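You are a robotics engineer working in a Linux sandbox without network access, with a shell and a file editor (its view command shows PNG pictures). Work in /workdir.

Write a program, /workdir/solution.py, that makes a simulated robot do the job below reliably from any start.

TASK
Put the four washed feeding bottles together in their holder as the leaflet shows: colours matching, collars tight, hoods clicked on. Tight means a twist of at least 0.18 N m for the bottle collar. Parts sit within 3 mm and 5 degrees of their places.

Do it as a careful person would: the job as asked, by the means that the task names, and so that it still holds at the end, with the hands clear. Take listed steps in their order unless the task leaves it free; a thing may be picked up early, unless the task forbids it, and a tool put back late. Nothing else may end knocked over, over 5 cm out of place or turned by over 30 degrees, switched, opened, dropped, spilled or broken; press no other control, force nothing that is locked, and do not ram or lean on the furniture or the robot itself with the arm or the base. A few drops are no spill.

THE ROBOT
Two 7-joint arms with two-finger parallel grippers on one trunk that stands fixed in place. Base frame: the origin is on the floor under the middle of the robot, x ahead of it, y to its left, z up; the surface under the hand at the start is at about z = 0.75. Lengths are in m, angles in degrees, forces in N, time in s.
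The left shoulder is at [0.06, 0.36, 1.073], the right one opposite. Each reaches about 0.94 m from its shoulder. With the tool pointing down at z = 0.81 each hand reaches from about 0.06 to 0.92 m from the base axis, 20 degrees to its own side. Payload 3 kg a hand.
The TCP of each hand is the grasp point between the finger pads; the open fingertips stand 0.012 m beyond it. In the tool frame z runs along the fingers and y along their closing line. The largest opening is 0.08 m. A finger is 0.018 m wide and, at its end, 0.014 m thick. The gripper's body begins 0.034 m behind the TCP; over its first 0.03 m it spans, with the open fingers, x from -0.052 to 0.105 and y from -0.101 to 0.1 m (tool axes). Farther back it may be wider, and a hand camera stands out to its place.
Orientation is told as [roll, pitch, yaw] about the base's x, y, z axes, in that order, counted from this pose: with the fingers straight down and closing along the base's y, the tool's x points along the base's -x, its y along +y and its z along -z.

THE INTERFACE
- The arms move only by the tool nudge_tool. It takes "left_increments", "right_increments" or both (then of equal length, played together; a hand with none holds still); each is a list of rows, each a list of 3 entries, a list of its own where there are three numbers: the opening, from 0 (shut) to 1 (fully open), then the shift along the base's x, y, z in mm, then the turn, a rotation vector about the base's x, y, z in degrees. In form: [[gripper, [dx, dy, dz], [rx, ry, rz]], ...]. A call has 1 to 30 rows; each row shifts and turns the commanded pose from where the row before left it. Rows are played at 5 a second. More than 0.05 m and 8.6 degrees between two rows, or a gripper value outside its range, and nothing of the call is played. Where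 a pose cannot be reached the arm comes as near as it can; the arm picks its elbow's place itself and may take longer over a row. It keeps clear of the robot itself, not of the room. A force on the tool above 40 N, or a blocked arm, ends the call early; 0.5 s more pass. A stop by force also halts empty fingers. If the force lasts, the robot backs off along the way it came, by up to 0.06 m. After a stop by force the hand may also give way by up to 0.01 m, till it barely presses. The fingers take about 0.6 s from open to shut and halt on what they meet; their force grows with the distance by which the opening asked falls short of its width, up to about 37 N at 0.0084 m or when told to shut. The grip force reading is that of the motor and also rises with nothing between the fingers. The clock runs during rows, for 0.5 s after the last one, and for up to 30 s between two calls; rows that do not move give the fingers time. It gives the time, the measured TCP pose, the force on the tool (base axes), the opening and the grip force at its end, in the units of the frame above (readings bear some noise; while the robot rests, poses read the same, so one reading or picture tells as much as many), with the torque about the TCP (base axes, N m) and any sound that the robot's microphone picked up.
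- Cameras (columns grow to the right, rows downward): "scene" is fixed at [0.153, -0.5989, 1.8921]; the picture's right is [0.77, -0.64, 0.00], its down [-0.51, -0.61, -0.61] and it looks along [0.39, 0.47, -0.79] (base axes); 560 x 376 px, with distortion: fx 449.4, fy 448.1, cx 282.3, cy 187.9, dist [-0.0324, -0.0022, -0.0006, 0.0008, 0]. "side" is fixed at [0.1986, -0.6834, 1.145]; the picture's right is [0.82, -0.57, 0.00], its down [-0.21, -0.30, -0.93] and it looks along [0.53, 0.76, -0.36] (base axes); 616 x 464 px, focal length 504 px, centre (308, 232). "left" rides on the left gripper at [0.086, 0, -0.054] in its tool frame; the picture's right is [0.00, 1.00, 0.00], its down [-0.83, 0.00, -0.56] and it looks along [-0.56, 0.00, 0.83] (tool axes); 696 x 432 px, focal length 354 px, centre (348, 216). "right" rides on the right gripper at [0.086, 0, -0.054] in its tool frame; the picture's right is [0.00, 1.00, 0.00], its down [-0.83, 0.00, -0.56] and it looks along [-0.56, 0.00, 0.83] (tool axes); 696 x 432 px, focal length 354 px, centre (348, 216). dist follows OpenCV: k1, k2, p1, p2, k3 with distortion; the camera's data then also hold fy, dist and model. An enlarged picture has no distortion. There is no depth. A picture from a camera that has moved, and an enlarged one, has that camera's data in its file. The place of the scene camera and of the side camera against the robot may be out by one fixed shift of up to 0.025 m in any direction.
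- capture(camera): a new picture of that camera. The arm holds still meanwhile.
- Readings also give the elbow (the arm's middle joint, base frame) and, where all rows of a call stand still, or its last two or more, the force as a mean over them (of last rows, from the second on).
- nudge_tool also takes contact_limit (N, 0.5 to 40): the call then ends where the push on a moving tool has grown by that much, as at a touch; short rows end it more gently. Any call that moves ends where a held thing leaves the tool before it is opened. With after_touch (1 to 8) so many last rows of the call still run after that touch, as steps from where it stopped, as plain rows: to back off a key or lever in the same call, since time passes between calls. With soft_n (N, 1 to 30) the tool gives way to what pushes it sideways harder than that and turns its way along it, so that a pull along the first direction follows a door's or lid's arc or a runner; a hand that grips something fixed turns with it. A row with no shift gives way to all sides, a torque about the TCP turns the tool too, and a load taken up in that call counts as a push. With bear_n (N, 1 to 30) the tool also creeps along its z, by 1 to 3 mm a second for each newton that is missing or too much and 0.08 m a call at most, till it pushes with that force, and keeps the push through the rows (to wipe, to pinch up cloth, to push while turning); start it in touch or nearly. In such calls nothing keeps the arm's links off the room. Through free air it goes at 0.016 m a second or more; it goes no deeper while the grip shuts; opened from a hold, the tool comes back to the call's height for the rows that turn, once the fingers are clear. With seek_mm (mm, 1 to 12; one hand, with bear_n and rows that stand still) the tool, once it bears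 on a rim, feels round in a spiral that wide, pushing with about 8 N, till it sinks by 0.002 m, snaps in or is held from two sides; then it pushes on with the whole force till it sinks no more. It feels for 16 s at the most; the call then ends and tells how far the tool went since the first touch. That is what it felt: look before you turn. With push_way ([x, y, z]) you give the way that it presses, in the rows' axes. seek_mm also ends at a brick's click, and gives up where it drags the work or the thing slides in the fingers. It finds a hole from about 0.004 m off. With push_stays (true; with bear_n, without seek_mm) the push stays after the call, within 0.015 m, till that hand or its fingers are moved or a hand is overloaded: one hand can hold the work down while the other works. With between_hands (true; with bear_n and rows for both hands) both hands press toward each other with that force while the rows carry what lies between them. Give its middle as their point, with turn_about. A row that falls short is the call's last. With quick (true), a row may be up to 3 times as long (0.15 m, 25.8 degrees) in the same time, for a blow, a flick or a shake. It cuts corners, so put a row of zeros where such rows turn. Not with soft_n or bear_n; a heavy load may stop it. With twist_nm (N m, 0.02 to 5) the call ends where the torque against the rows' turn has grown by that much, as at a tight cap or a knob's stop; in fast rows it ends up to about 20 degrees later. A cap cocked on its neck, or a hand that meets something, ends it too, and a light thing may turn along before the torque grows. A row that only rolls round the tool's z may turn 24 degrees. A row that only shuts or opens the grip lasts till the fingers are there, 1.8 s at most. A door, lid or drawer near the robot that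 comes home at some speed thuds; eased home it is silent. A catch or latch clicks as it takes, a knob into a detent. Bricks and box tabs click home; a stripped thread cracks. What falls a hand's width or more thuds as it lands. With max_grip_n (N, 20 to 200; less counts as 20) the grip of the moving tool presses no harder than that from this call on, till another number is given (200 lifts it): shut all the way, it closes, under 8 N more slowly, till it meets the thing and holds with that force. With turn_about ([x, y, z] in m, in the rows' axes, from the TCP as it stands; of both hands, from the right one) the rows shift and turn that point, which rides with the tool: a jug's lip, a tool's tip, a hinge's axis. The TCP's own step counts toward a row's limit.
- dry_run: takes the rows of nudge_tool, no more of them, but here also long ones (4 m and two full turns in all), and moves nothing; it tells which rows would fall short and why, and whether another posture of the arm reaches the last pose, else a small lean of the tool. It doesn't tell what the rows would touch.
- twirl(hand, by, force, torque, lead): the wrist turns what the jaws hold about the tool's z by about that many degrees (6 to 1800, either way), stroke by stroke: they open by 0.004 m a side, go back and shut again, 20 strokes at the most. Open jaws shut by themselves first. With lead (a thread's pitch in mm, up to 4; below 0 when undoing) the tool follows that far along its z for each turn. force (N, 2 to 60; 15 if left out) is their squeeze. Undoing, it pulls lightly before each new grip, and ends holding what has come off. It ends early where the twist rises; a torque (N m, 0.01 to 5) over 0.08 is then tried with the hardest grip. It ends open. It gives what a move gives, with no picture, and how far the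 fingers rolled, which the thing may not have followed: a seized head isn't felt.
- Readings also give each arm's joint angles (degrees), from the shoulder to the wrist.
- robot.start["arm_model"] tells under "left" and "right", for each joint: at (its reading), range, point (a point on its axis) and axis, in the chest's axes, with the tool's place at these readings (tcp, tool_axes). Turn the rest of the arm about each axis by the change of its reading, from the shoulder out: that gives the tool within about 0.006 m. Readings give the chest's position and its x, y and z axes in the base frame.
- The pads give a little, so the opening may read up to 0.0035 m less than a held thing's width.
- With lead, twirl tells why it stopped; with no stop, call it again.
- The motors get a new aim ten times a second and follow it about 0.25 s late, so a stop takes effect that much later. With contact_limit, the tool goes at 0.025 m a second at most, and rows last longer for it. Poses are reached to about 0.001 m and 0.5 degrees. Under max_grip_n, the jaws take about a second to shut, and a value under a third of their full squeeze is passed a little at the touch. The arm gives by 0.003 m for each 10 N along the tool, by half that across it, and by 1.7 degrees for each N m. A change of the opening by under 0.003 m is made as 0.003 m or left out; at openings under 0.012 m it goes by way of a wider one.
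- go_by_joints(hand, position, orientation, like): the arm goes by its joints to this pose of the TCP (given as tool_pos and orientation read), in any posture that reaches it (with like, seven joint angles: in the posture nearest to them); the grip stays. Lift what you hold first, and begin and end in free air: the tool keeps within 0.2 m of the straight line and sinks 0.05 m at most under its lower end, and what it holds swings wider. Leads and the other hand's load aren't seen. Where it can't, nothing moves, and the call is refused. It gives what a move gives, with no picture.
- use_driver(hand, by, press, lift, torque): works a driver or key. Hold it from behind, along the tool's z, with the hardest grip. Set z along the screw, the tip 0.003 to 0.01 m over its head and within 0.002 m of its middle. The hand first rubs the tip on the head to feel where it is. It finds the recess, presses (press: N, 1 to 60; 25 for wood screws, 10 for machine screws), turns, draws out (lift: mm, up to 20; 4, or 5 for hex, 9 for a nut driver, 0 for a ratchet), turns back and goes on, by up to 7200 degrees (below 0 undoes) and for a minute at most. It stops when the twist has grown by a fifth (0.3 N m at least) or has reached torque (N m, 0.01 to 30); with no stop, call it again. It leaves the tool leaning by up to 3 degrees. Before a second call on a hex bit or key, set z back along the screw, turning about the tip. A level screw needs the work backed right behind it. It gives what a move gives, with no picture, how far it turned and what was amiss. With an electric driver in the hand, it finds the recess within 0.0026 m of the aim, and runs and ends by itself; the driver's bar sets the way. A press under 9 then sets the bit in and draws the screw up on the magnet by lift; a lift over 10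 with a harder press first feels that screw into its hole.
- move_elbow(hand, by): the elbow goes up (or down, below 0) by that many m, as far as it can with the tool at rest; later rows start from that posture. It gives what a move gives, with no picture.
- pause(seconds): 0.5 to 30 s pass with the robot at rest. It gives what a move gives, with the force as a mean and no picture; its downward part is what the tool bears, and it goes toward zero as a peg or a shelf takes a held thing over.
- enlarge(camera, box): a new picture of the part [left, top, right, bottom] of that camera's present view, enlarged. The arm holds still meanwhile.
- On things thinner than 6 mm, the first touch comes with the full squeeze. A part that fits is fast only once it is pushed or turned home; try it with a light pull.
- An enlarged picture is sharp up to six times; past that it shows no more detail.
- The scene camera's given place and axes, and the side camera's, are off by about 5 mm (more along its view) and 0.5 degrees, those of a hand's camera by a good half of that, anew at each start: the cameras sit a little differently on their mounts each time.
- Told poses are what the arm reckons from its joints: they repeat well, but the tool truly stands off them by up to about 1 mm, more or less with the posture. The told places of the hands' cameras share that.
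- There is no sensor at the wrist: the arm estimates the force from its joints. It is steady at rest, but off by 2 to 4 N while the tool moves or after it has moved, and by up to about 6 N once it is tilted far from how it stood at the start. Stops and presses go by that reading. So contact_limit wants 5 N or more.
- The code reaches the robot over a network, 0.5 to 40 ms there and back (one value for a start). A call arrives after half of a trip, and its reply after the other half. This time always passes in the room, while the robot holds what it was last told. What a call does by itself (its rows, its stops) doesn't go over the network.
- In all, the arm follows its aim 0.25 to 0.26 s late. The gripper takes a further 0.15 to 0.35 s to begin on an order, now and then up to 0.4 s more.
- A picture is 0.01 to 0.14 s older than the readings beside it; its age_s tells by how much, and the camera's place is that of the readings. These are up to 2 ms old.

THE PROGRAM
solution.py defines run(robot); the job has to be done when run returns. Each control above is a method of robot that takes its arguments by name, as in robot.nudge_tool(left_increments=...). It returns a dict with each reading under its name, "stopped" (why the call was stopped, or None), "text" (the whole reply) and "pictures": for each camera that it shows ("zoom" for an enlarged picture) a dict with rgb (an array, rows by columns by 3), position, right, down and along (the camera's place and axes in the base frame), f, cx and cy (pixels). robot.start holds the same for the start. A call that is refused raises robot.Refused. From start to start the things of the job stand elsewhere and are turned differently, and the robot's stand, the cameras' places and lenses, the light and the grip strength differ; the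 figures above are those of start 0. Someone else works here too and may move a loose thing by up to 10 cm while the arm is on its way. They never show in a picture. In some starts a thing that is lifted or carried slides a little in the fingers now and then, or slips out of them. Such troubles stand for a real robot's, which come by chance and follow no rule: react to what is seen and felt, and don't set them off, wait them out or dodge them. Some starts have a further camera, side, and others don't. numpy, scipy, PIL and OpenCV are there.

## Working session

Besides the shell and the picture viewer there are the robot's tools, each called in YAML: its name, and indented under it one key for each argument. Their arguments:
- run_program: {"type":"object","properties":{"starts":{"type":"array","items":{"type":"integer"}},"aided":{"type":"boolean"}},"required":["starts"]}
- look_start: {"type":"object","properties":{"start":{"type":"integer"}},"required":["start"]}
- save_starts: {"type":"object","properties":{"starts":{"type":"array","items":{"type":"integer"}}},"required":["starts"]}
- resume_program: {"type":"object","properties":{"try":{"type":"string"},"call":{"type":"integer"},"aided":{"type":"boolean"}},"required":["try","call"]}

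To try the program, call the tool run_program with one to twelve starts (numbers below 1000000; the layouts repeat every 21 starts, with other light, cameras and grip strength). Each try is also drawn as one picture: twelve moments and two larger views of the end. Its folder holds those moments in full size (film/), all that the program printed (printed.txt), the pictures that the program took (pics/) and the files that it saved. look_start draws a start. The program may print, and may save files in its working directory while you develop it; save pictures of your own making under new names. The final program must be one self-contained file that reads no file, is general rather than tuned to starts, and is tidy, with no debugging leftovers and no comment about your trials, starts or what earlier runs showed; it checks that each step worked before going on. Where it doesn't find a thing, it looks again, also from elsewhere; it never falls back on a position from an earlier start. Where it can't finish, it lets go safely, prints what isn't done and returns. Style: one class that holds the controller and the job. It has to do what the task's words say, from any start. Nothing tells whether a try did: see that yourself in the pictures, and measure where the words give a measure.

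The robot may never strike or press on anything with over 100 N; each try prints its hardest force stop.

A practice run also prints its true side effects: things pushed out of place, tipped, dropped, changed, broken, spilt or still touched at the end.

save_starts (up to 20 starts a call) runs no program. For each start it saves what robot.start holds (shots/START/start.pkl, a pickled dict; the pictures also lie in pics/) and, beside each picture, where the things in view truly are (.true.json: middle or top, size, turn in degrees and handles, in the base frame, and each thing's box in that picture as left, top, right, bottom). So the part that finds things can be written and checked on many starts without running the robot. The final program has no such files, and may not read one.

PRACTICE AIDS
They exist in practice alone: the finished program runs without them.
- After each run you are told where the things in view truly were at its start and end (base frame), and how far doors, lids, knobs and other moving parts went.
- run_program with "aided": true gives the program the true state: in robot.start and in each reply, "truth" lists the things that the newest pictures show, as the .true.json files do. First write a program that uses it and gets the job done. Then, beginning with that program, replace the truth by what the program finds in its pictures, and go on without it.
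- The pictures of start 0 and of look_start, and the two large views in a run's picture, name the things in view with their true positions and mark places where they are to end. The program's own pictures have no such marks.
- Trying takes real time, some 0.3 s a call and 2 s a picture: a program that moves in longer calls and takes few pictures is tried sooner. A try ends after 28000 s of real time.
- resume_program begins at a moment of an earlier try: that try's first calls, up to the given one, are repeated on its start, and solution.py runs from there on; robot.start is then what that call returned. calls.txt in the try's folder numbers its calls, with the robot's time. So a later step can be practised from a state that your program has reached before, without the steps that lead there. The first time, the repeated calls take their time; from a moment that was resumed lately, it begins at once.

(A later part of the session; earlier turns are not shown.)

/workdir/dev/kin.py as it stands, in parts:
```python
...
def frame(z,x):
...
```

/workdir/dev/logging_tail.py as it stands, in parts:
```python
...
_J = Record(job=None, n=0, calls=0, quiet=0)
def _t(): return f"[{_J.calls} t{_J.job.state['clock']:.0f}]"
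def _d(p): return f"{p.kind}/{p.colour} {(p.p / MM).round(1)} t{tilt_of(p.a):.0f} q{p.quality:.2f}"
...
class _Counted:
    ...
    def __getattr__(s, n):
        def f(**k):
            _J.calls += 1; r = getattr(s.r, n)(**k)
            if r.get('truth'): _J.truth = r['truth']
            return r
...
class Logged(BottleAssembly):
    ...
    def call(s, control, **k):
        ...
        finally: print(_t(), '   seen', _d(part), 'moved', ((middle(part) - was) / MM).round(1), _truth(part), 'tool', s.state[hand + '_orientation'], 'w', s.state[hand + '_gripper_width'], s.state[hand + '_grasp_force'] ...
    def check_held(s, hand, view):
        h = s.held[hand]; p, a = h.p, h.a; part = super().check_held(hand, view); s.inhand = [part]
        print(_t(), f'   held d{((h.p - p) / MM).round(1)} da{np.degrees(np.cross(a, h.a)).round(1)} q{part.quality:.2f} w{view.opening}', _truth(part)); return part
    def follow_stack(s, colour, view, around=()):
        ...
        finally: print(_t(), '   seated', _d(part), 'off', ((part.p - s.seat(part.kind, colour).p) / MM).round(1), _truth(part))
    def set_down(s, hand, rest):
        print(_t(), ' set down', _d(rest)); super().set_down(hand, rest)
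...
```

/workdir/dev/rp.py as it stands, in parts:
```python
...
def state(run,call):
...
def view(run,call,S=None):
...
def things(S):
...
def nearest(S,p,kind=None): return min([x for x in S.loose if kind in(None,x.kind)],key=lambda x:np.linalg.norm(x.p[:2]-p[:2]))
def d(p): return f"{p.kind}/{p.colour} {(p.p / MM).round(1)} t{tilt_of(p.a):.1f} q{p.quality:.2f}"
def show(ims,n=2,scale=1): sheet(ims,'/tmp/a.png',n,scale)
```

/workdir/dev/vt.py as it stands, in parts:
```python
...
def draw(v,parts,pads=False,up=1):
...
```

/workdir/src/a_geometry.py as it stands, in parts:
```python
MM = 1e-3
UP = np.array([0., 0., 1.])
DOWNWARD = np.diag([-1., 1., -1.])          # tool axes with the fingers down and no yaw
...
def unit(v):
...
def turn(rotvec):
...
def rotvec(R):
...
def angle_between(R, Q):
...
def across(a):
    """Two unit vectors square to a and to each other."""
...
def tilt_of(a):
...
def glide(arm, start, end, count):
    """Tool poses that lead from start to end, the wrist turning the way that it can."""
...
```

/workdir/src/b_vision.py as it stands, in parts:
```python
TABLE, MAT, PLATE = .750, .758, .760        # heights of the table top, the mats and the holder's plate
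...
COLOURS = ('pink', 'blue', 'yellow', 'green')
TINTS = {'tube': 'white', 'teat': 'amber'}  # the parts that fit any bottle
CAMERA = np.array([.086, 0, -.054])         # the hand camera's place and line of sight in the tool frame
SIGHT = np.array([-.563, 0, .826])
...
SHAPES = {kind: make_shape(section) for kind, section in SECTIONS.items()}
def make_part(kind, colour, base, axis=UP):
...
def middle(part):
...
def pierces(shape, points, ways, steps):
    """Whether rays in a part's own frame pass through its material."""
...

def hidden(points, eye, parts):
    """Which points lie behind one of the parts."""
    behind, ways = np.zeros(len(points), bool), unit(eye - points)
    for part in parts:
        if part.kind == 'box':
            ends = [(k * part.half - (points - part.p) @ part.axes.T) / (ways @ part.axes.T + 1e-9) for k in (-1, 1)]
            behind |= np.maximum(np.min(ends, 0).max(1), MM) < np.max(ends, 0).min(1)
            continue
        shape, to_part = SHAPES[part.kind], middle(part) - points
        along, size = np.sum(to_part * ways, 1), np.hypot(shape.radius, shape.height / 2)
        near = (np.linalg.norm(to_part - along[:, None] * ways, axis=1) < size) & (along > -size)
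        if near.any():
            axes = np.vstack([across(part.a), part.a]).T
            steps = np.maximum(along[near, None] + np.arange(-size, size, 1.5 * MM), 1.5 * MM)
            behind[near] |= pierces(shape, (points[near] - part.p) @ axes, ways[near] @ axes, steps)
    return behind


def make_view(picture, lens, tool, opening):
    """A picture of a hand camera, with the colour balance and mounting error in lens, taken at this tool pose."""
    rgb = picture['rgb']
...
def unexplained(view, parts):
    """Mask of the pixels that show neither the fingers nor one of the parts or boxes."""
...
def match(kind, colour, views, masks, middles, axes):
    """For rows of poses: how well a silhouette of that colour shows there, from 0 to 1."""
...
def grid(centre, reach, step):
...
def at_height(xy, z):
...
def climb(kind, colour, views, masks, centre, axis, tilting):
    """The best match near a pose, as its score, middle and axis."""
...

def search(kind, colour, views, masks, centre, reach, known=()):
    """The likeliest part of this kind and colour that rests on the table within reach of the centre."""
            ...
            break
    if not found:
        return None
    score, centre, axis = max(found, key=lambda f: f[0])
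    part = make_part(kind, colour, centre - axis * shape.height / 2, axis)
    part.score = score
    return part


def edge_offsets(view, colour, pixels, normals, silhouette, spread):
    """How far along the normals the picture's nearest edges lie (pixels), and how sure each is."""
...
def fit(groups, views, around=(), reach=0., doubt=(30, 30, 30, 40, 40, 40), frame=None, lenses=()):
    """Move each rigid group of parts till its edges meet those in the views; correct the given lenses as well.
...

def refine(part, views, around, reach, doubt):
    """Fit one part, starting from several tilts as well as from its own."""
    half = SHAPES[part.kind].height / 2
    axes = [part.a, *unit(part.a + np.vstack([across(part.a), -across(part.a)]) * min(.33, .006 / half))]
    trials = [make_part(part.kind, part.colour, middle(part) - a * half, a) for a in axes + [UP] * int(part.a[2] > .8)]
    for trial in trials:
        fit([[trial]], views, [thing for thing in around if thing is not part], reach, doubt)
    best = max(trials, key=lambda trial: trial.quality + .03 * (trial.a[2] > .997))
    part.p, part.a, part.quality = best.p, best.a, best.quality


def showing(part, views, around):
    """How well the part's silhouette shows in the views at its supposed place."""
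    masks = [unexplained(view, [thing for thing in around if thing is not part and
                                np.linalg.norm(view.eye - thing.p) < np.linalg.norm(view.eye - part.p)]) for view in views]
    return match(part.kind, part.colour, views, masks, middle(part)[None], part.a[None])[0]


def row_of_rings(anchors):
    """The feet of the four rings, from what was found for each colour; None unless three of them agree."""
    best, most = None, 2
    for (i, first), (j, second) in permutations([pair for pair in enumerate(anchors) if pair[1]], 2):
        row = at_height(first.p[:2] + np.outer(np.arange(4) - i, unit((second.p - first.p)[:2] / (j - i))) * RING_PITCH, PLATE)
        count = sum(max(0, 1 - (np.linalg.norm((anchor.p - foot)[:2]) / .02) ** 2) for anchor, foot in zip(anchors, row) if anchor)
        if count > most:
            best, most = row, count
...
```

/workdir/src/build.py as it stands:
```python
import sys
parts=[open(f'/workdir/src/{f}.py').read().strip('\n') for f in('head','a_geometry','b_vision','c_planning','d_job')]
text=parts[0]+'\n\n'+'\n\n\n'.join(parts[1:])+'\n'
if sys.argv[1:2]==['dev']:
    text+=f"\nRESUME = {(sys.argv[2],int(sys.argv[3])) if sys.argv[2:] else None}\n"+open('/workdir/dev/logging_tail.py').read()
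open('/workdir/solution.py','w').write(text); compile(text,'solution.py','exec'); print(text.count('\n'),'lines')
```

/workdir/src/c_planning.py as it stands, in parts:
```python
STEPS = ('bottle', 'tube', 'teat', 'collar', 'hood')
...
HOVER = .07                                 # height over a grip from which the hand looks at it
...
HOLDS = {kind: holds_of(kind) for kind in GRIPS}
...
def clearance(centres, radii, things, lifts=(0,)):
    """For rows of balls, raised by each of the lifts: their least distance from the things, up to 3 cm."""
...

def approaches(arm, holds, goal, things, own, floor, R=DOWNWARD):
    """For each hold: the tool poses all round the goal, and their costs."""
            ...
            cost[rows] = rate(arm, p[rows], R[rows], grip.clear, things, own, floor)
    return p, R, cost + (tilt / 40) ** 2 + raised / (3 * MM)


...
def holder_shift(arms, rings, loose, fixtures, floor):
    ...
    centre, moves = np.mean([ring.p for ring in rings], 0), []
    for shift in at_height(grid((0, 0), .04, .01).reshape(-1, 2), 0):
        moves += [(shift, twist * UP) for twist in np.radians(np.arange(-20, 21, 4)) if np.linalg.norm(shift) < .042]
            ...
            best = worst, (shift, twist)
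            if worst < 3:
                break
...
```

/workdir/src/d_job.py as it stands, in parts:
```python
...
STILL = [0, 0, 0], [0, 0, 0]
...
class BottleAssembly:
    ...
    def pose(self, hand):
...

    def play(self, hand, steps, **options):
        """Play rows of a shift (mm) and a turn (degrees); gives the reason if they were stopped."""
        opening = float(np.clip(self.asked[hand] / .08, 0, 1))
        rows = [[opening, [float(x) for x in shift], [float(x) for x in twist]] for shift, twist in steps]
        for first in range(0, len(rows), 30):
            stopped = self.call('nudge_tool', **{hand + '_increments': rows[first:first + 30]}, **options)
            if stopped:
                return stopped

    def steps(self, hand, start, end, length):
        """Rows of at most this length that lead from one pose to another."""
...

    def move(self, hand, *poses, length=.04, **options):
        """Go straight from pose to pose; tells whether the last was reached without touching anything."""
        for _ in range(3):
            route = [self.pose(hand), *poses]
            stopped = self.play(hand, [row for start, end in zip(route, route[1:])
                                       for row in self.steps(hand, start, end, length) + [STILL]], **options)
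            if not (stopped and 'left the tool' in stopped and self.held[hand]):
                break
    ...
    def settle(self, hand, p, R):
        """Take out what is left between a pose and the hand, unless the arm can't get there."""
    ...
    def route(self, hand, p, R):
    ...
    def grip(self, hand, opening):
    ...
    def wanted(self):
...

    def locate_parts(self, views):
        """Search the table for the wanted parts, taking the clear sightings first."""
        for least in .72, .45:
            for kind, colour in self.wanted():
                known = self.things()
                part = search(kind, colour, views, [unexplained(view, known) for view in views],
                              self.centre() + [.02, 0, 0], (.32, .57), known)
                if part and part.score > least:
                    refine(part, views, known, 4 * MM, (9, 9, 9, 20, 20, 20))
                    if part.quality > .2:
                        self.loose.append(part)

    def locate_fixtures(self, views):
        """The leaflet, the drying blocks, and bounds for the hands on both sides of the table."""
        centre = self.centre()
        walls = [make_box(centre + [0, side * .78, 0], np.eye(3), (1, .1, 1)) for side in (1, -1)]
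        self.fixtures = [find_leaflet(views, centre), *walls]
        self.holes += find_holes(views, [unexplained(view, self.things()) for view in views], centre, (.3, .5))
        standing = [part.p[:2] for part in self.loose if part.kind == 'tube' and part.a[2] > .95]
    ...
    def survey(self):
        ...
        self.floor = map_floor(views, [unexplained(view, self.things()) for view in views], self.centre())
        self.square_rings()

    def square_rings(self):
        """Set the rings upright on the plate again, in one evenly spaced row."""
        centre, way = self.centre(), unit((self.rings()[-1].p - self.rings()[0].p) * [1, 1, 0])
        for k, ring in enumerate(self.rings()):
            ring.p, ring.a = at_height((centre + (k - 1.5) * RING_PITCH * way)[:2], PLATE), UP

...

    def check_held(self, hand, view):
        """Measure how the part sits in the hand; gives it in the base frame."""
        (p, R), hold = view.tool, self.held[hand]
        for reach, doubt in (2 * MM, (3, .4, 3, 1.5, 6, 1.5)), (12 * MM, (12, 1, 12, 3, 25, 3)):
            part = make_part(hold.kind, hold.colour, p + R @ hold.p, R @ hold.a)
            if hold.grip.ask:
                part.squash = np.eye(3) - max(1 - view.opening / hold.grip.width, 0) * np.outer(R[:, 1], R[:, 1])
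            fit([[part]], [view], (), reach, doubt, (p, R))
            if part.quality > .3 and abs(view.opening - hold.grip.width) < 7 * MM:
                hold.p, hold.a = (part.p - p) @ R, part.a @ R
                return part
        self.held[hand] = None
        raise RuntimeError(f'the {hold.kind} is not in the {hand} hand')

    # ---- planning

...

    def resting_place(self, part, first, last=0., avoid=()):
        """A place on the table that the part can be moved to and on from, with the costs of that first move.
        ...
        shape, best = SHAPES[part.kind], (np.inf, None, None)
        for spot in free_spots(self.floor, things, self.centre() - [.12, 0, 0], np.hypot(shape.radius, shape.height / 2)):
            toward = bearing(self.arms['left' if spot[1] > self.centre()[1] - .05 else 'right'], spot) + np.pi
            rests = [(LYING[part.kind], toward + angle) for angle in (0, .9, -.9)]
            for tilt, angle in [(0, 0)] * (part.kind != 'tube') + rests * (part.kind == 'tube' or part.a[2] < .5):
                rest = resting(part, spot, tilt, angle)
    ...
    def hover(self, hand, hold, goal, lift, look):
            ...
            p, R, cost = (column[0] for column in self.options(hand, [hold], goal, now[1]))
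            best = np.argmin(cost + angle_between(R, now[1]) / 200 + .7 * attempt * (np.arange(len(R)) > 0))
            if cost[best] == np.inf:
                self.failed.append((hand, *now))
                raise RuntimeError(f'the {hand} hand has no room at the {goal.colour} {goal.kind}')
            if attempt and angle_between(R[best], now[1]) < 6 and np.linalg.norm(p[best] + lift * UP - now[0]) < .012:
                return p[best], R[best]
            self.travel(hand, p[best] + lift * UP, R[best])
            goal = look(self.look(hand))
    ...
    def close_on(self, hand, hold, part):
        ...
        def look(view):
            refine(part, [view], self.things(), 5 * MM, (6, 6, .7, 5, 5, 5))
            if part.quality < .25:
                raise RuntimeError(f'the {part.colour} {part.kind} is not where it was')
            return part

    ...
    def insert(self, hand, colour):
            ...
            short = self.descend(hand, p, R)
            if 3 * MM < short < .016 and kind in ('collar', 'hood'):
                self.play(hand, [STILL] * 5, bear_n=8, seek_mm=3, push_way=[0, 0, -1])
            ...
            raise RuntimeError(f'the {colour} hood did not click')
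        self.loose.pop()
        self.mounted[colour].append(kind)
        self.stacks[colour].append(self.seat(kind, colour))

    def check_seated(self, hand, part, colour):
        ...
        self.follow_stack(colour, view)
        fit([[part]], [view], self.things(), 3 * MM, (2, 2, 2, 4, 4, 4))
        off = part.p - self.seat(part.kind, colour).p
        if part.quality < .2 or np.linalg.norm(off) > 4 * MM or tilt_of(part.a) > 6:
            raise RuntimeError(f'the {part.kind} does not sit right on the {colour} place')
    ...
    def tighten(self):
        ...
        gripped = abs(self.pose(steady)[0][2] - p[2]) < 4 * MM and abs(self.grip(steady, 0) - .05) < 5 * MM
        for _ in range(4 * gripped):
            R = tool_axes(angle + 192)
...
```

```bash
cd /workdir && cat > dev/ed.py <<'EOF'
def ed(f,*pairs):
    p=f if f.startswith('/') else f'/workdir/src/{f}.py'; s=open(p).read()
    for a,b in zip(pairs[::2],pairs[1::2]):
        assert s.count(a)==1,(s.count(a),a); s=s.replace(a,b)
    open(p,'w').write(s)
def between(f,a,b,new):
    p=f if f.startswith('/') else f'/workdir/src/{f}.py'; s=open(p).read(); assert s.count(a)==1,(s.count(a),a)
    i=s.index(a); j=s.index(b,i+len(a)) if b else len(s); open(p,'w').write(s[:i]+new+s[j:])
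EOF
cat > /tmp/e.py <<'EOF'
from ed import *
between('b_vision','def hidden(','def make_view','''def hidden(points, eye, parts):
    """Which points lie behind one of the parts or boxes."""
    behind, ways, far = np.zeros(len(points), bool), unit(eye - points), np.linalg.norm(eye - points, axis=1)
    for part in parts:
        if part.kind == 'box':
            ends = [(k * part.half - (points - part.p) @ part.axes.T) / (ways @ part.axes.T + 1e-9) for k in (-1, 1)]
            behind |= np.maximum(np.min(ends, 0).max(1), MM) < np.minimum(np.max(ends, 0).min(1), far)
            continue
        shape, to_part = SHAPES[part.kind], middle(part) - points
        along, size = np.sum(to_part * ways, 1), np.hypot(shape.radius, shape.height / 2)
        near = (np.linalg.norm(to_part - along[:, None] * ways, axis=1) < size) & (along > -size) & (along < far + size)
        if near.any():
            axes = np.vstack([across(part.a), part.a]).T
            steps = np.clip(along[near, None] + np.arange(-size, size, 1.5 * MM), 1.5 * MM, far[near, None])
            behind[near] |= pierces(shape, (points[near] - part.p) @ axes, ways[near] @ axes, steps)
    return behind


''')
between('b_vision','def refine(','def showing','''def refine(part, views, around, reach, doubt):
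    """Fit one part, starting from several tilts as well as from its own pose."""
    half, others = SHAPES[part.kind].height / 2, [thing for thing in around if thing is not part]
    axes = [part.a, part.a, *unit(part.a + np.vstack([across(part.a), -across(part.a)]) * min(.33, .006 / half))]
    trials = [make_part(part.kind, part.colour, middle(part) - a * half, a) for a in axes + [UP] * int(part.a[2] > .8)]
    for trial in trials:
        fit([[trial]], views, others, reach * (trial is not trials[0]), doubt)
    best = max(trials, key=lambda trial: trial.quality + .05 * (trial.a[2] > .9995) + .02 * (trial is trials[0]))
    part.p, part.a, part.quality = best.p, best.a, best.quality


def fit_held(hold, view):
    """The part between the pads as the view shows it. It may have slid or swung there, but not across the pads."""
    (p, R), trials = view.tool, []
    for reach, slide, swing in [(0, 0, 0)] + [(3, slide, swing) for slide in (0, 4, 9) for swing in (0, -.13, .13)]:
        flat = R @ turn([0, swing, 0]) * [1, 0, 1]
        part = make_part(hold.kind, hold.colour, p + flat @ (hold.p - slide * MM * UP @ R), flat @ hold.a)
        if hold.grip.ask:
            part.squash = np.eye(3) - max(1 - view.opening / hold.grip.width, 0) * np.outer(R[:, 1], R[:, 1])
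        fit([[part]], [view], (), reach * MM, (3, .4, 3, 1, 6, 1), (p, R))
        trials.append((part.quality - np.linalg.norm(middle(part) - p - R @ middle(hold)) / .1, part))
    return max(trials, key=lambda trial: trial[0])[1]


''')
ed('b_vision','''def edge_offsets(''','''def search_perched(kind, colour, views, masks, tops):
    """The likeliest part of this kind and colour that rests, straight or askew, at one of these base points."""
    random, half, found = np.random.default_rng(0), SHAPES[kind].height / 2, []
    for top in tops:
        size = random.random((1500, 1)) * (np.arange(1500) > 0)[:, None]
        axes = unit(UP + size * random.normal(size=(1500, 3)) * [.4, .4, 0])
        middles = top + half * axes + size * random.normal([0, 0, .008], .007, (1500, 3))
        best = match(kind, colour, views, masks, middles, axes).argmax()
        found.append(climb(kind, colour, views, masks, middles[best], axes[best], True))
    return likeliest(kind, colour, found)


def edge_offsets(''',
'''    if not found:
        return None
    score, centre, axis = max(found, key=lambda f: f[0])
    part = make_part(kind, colour, centre - axis * shape.height / 2, axis)
    part.score = score
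    return part
''','''    return likeliest(kind, colour, found)
''',
'''def search(kind, colour''','''def likeliest(kind, colour, found):
    """The best of the matches found, as a part with its score; None if there are none."""
    if not found:
        return None
    score, centre, axis = max(found, key=lambda f: f[0])
    part = make_part(kind, colour, centre - axis * SHAPES[kind].height / 2, axis)
    part.score = score
    return part


def search(kind, colour''')
ed('c_planning','''def approaches(''','''def screened(goal, p, R, things):
    """For rows of tool poses: what share of the goal the camera misses while the hand hovers over the pose."""
    eyes = (p + HOVER * UP + R @ CAMERA)[:, None]
    ways = goal.p + np.outer([.1, .5, .9], goal.a * SHAPES[goal.kind].height) - eyes
    lines = eyes[:, None] + ways[:, :, None] * np.linspace(.05, .9, 14)[:, None]
    blocked = clearance(lines.reshape(-1, 14, 3), np.zeros(14), things).reshape(-1, 3) < 3 * MM
    return np.mean(blocked | (np.sum(unit(ways) * (R @ SIGHT)[:, None], 2) < np.cos(np.radians(29))), 1)


def approaches(''',
'''    return p, R, cost + (tilt / 40) ** 2 + raised / (3 * MM)
''','''    rows = cost < np.inf
    cost[rows] += 5 * screened(goal, p[rows], R[rows], things) ** 2
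    crossing = np.maximum(-arm.side * p[..., 1] - .1, 0)
    return p, R, cost + (tilt / 40) ** 2 + raised / (3 * MM) + crossing / .1
''',
'''    for shift in at_height(grid((0, 0), .04, .01).reshape(-1, 2), 0):''','''    for shift in at_height(grid((0, 0), 4, 1).reshape(-1, 2) / 100, 0):''',
'if worst < 3:','if worst < 2.2:')
ed('d_job','''    def play(self, hand, steps, **options):
        """Play rows of a shift (mm) and a turn (degrees); gives the reason if they were stopped."""
        opening = float(np.clip(self.asked[hand] / .08, 0, 1))
        rows = [[opening, [float(x) for x in shift], [float(x) for x in twist]] for shift, twist in steps]
        for first in range(0, len(rows), 30):
            stopped = self.call('nudge_tool', **{hand + '_increments': rows[first:first + 30]}, **options)
''','''    def rows(self, hand, steps):
        opening = float(np.clip(self.asked[hand] / .08, 0, 1))
        return {hand + '_increments': [[opening, [*map(float, shift)], [*map(float, twist)]] for shift, twist in steps]}

    def play(self, hand, steps, **options):
        """Play steps of a shift (mm) and a turn (degrees); gives the reason if they were stopped."""
        for first in range(0, len(steps), 30):
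            stopped = self.call('nudge_tool', **self.rows(hand, steps[first:first + 30]), **options)
''')
between('d_job','    def steps(','    def move(','''    def steps(self, hand, poses, length, angle=8):
        """Steps of at most this length and angle that lead the hand from pose to pose, with a halt at each."""
        steps = []
        for start, end in zip([self.pose(hand), *poses], poses):
            p, R = glide(self.arms[hand], start, end, 100)
            count = max(np.linalg.norm(p[-1] - p[0]) / length, angle_between(R[1:], R[:-1]).max() * 99 / angle)
            p, R = glide(self.arms[hand], start, end, int(count) + 2)
            steps += [*zip(np.diff(p, axis=0) / MM, np.degrees(rotvec(R[1:] @ R[:-1].swapaxes(1, 2)))), STILL]
        return steps

    def reaches(self, hand, poses):
        return 'every row is in reach' in self.robot.dry_run(**self.rows(hand, self.steps(hand, poses, .2, 30)))['text']

''')
ed('d_job','''            route = [self.pose(hand), *poses]
            stopped = self.play(hand, [row for start, end in zip(route, route[1:])
                                       for row in self.steps(hand, start, end, length) + [STILL]], **options)
''','''            stopped = self.play(hand, self.steps(hand, poses, length), **options)
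''')
between('d_job','    def locate_parts(','    def locate_fixtures','''    def locate_parts(self, views):
        """Search the table for the wanted parts, taking the clear sightings first, and then the tops of the bottles."""
        for least in .72, .45:
            for kind, colour in self.wanted():
                known = self.things()
                masks = [unexplained(view, known) for view in views]
                found = [search(kind, colour, views, masks, self.centre() + [.02, 0, 0], (.32, .57), known)]
                if self.tours > 1:
                    tops = [self.seat(kind, place).p for place in self.places_for(kind, colour)]
                    found.append(search_perched(kind, colour, views, [view.clear for view in views], tops))
                found = [part for part in found if part and part.score > least]
                for part in found:
                    refine(part, views, known, 4 * MM, (9, 9, 9, 20, 20, 20))
                best = max(found, key=lambda part: part.quality, default=None)
                if best and best.quality > .2:
                    self.loose.append(best)

''')
between('d_job','    def check_held(','    # ---- planning','''    def check_held(self, hand, view):
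        """Measure how the part sits in the hand; gives it in the base frame."""
        (p, R), hold = view.tool, self.held[hand]
        part = fit_held(hold, view)
        if abs(view.opening - hold.grip.width) > 5 * MM or (hold.grip.ask and part.quality < .2):
            self.held[hand] = None
            raise RuntimeError(f'the {hold.kind} is not in the {hand} hand')
        if part.quality > .25:
            hold.p, hold.a = (part.p - p) @ R, part.a @ R
        return make_part(hold.kind, hold.colour, p + R @ hold.p, R @ hold.a)

''')
ed('d_job','''    def resting_place(''','''    def places_for(self, kind, colour):
        """The colours of the places that are ready for such a part."""
        return [place for place in COLOURS if len(self.mounted[place]) == STEPS.index(kind) and TINTS.get(kind, place) == colour]

    def sits_right(self, part, colour):
        return np.linalg.norm(part.p - self.seat(part.kind, colour).p) < 4 * MM and tilt_of(part.a) < 6

    def count_in(self, part, colour):
        """Note that a loose part has become mounted."""
        self.loose = [other for other in self.loose if other is not part]
        self.stacks[colour].append(self.seat(part.kind, colour))
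        self.mounted[colour].append(part.kind)

    def resting_place(''',
'''        self.square_rings()

    def square_rings''','''        self.square_rings()
        for part in self.loose:
            for colour in self.places_for(part.kind, part.colour):
                if self.sits_right(part, colour) and part.kind != 'hood':
                    self.count_in(part, colour)

    def square_rings''',
'''self.centre() - [.12, 0, 0], np.hypot''','''np.array([.5, self.centre()[1], TABLE]), np.hypot''',
'''            for tilt, angle in [(0, 0)] * (part.kind != 'tube') + rests * (part.kind == 'tube' or part.a[2] < .5):''',
'''            for tilt, angle in rests if part.kind == 'tube' else [(0, 0)] + rests * int(part.a[2] < .5):''',
'''            best = np.argmin(cost + angle_between(R, now[1]) / 200 + .7 * attempt * (np.arange(len(R)) > 0))
            if cost[best] == np.inf:
                self.failed.append((hand, *now))
                raise RuntimeError(f'the {hand} hand has no room at the {goal.colour} {goal.kind}')
            if attempt and angle_between(R[best], now[1]) < 6 and np.linalg.norm(p[best] + lift * UP - now[0]) < .012:
                return p[best], R[best]
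''','''            cost += angle_between(R, now[1]) / 200 + .7 * attempt * (np.arange(len(R)) > 0)
            for best in np.argsort(cost)[:np.sum(cost < np.inf)]:
                if attempt and angle_between(R[best], now[1]) < 6 and np.linalg.norm(p[best] + lift * UP - now[0]) < .012:
                    return p[best], R[best]
                if self.reaches(hand, self.route(hand, p[best] + lift * UP, R[best]) + [(p[best], R[best])]):
                    break
                self.failed.append((hand, p[best], R[best]))
            else:
                self.failed.append((hand, *now))
                raise RuntimeError(f'the {hand} hand has no room at the {goal.colour} {goal.kind}')
''',
'''            if part.quality < .25:
                raise''','''            if part.quality < .25:
                self.failed.append((hand, *view.tool))
                raise''',
'''        self.loose.pop()
        self.mounted[colour].append(kind)
        self.stacks[colour].append(self.seat(kind, colour))
''','''        self.count_in(part, colour)
''',
'''        fit([[part]], [view], self.things(), 3 * MM, (2, 2, 2, 4, 4, 4))
        off = part.p - self.seat(part.kind, colour).p
        if part.quality < .2 or np.linalg.norm(off) > 4 * MM or tilt_of(part.a) > 6:''',
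'''        refine(part, [view], self.things(), 3 * MM, (2, 2, 2, 4, 4, 4))
        if part.quality < .2 or not self.sits_right(part, colour):''',
"for _ in range(4 * gripped):","for _ in range(4 if gripped else 0):",
'''            if 3 * MM < short < .016 and kind in ('collar', 'hood'):''','''            if 4 * MM < short < .025 and kind in ('bottle', 'collar', 'hood'):''')
ed('/workdir/dev/logging_tail.py','''        h = s.held[hand]; p, a = h.p, h.a; part = super().check_held(hand, view); s.inhand = [part]
''','''        h = s.held[hand]; p, a = h.p, h.a; global fit_held; keep = fit_held; got = []
        def spy(*k): got.append(keep(*k)); s.inhand = [got[0]]; return got[0]
        fit_held = spy
        try: part = super().check_held(hand, view)
        except RuntimeError: print(_t(), '   lost', _d(got[0]), view.opening); raise
        finally: fit_held = keep
        part.quality = got[0].quality
''','''    def set_down(s''','''    def settle(s, hand, p, R):
        try: super().settle(hand, p, R)
        except RuntimeError: print(_t(), '   SHORT', p, Rotation.from_matrix(R @ DOWNWARD).as_euler('xyz', degrees=True).round(), s.state[hand + '_tool_pos'], s.state[hand + '_orientation'], s.state[hand + '_joint angles']); raise
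    def reaches(s, hand, poses):
        r = super().reaches(hand, poses)
        if not r: print(_t(), '   DRY', hand, poses[-1][0], Rotation.from_matrix(poses[-1][1] @ DOWNWARD).as_euler('xyz', degrees=True).round(), _J.text[:260])
        return r
    def set_down(s''',"            if r.get('truth')","            _J.text = r['text']\n            if r.get('truth')")
EOF
./py /tmp/e.py && cat > /tmp/t.py <<'EOF'
from rp import *
for run,call,at in(('026_start0',106,(.764,.416)),('026_start0',130,(.568,.517)),('026_start3',106,(.530,.374))):
    S=state(run,call-1); v=view(run,call,S); p=nearest(S,at,'bottle'); print(d(p)); refine(p,[v],things(S),.005,(6,6,.7,5,5,5)); print('  ',d(p))
ims=[]
for run,call,kind,col,k in(('026_start3',266,'bottle','blue',9),('026_start3',270,'bottle','blue',9),('026_start4',168,'tube','white',6),('026_start4',95,'bottle','blue',9)):
    S=state(run,call-1); v=view(run,call,S); h=copy.copy(HOLDS[kind][k]); h.colour=col; t=time.time(); q=fit_held(h,v); print(d(q),((q.p-v.tool[0])@v.tool[1]-h.p)/MM,q.a@v.tool[1]-h.a,time.time()-t); ims.append(draw(v,[q],True))
show(ims)
EOF
./py /tmp/t.py
```

```text
bottle/yellow [763.9 415.9 757.6] t0.1 q0.75
   bottle/yellow [763.8 416.7 757.3] t0.2 q0.86
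bottle/green [568.3 517.2 757.1] t0.2 q0.69
   bottle/green [568.2 517.4 757.5] t0.1 q0.88
bottle/green [530.3 374.  758.3] t0.0 q0.71
   bottle/green [531.1 374.2 758.5] t0.2 q0.89
bottle/blue [579.8 133.3 820.3] t0.5 q0.79 [-0.6058  0.8576 -0.2173] [0.0073 0.002  0.    ] 0.22351861000061035
bottle/blue [660.4  69.5 800.5] t1.1 q0.53 [-1.0451  1.3177  0.9989] [-0.0105 -0.008   0.0001] 0.22940802574157715
tube/white [538.1  -7.6 886.5] t1.5 q0.33 [ 0.2496 -0.8174  0.2108] [-0.0152  0.007   0.0156] 0.19347119331359863
bottle/blue [516.2  64.  799.2] t0.1 q0.81 [-0.6106  0.601  -0.3743] [ 0.0054 -0.0067  0.    ] 0.2067408561706543
```

View /tmp/a.png

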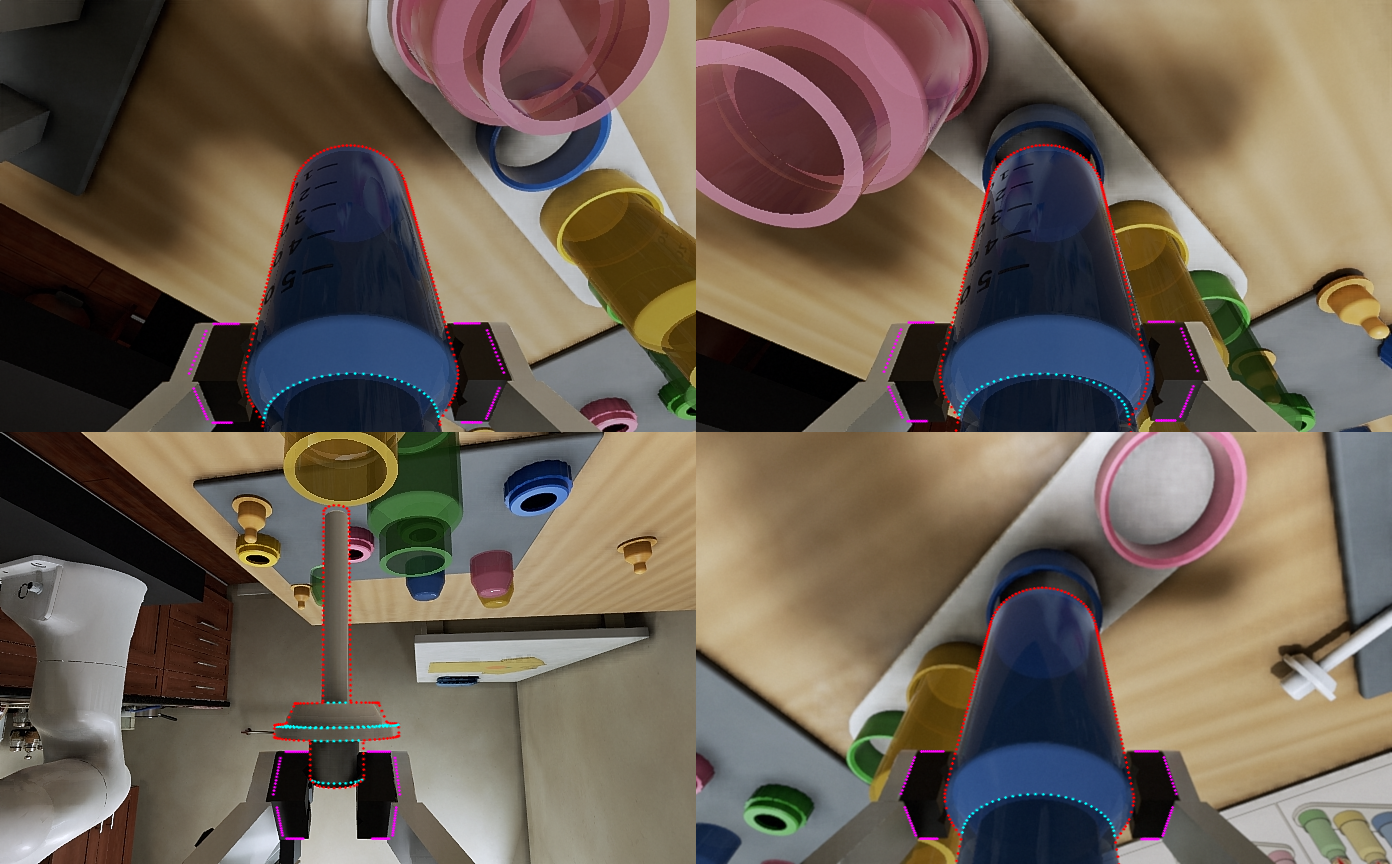

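```bash
cd /workdir && python3 src/build.py dev
```

```text
1738 lines
```

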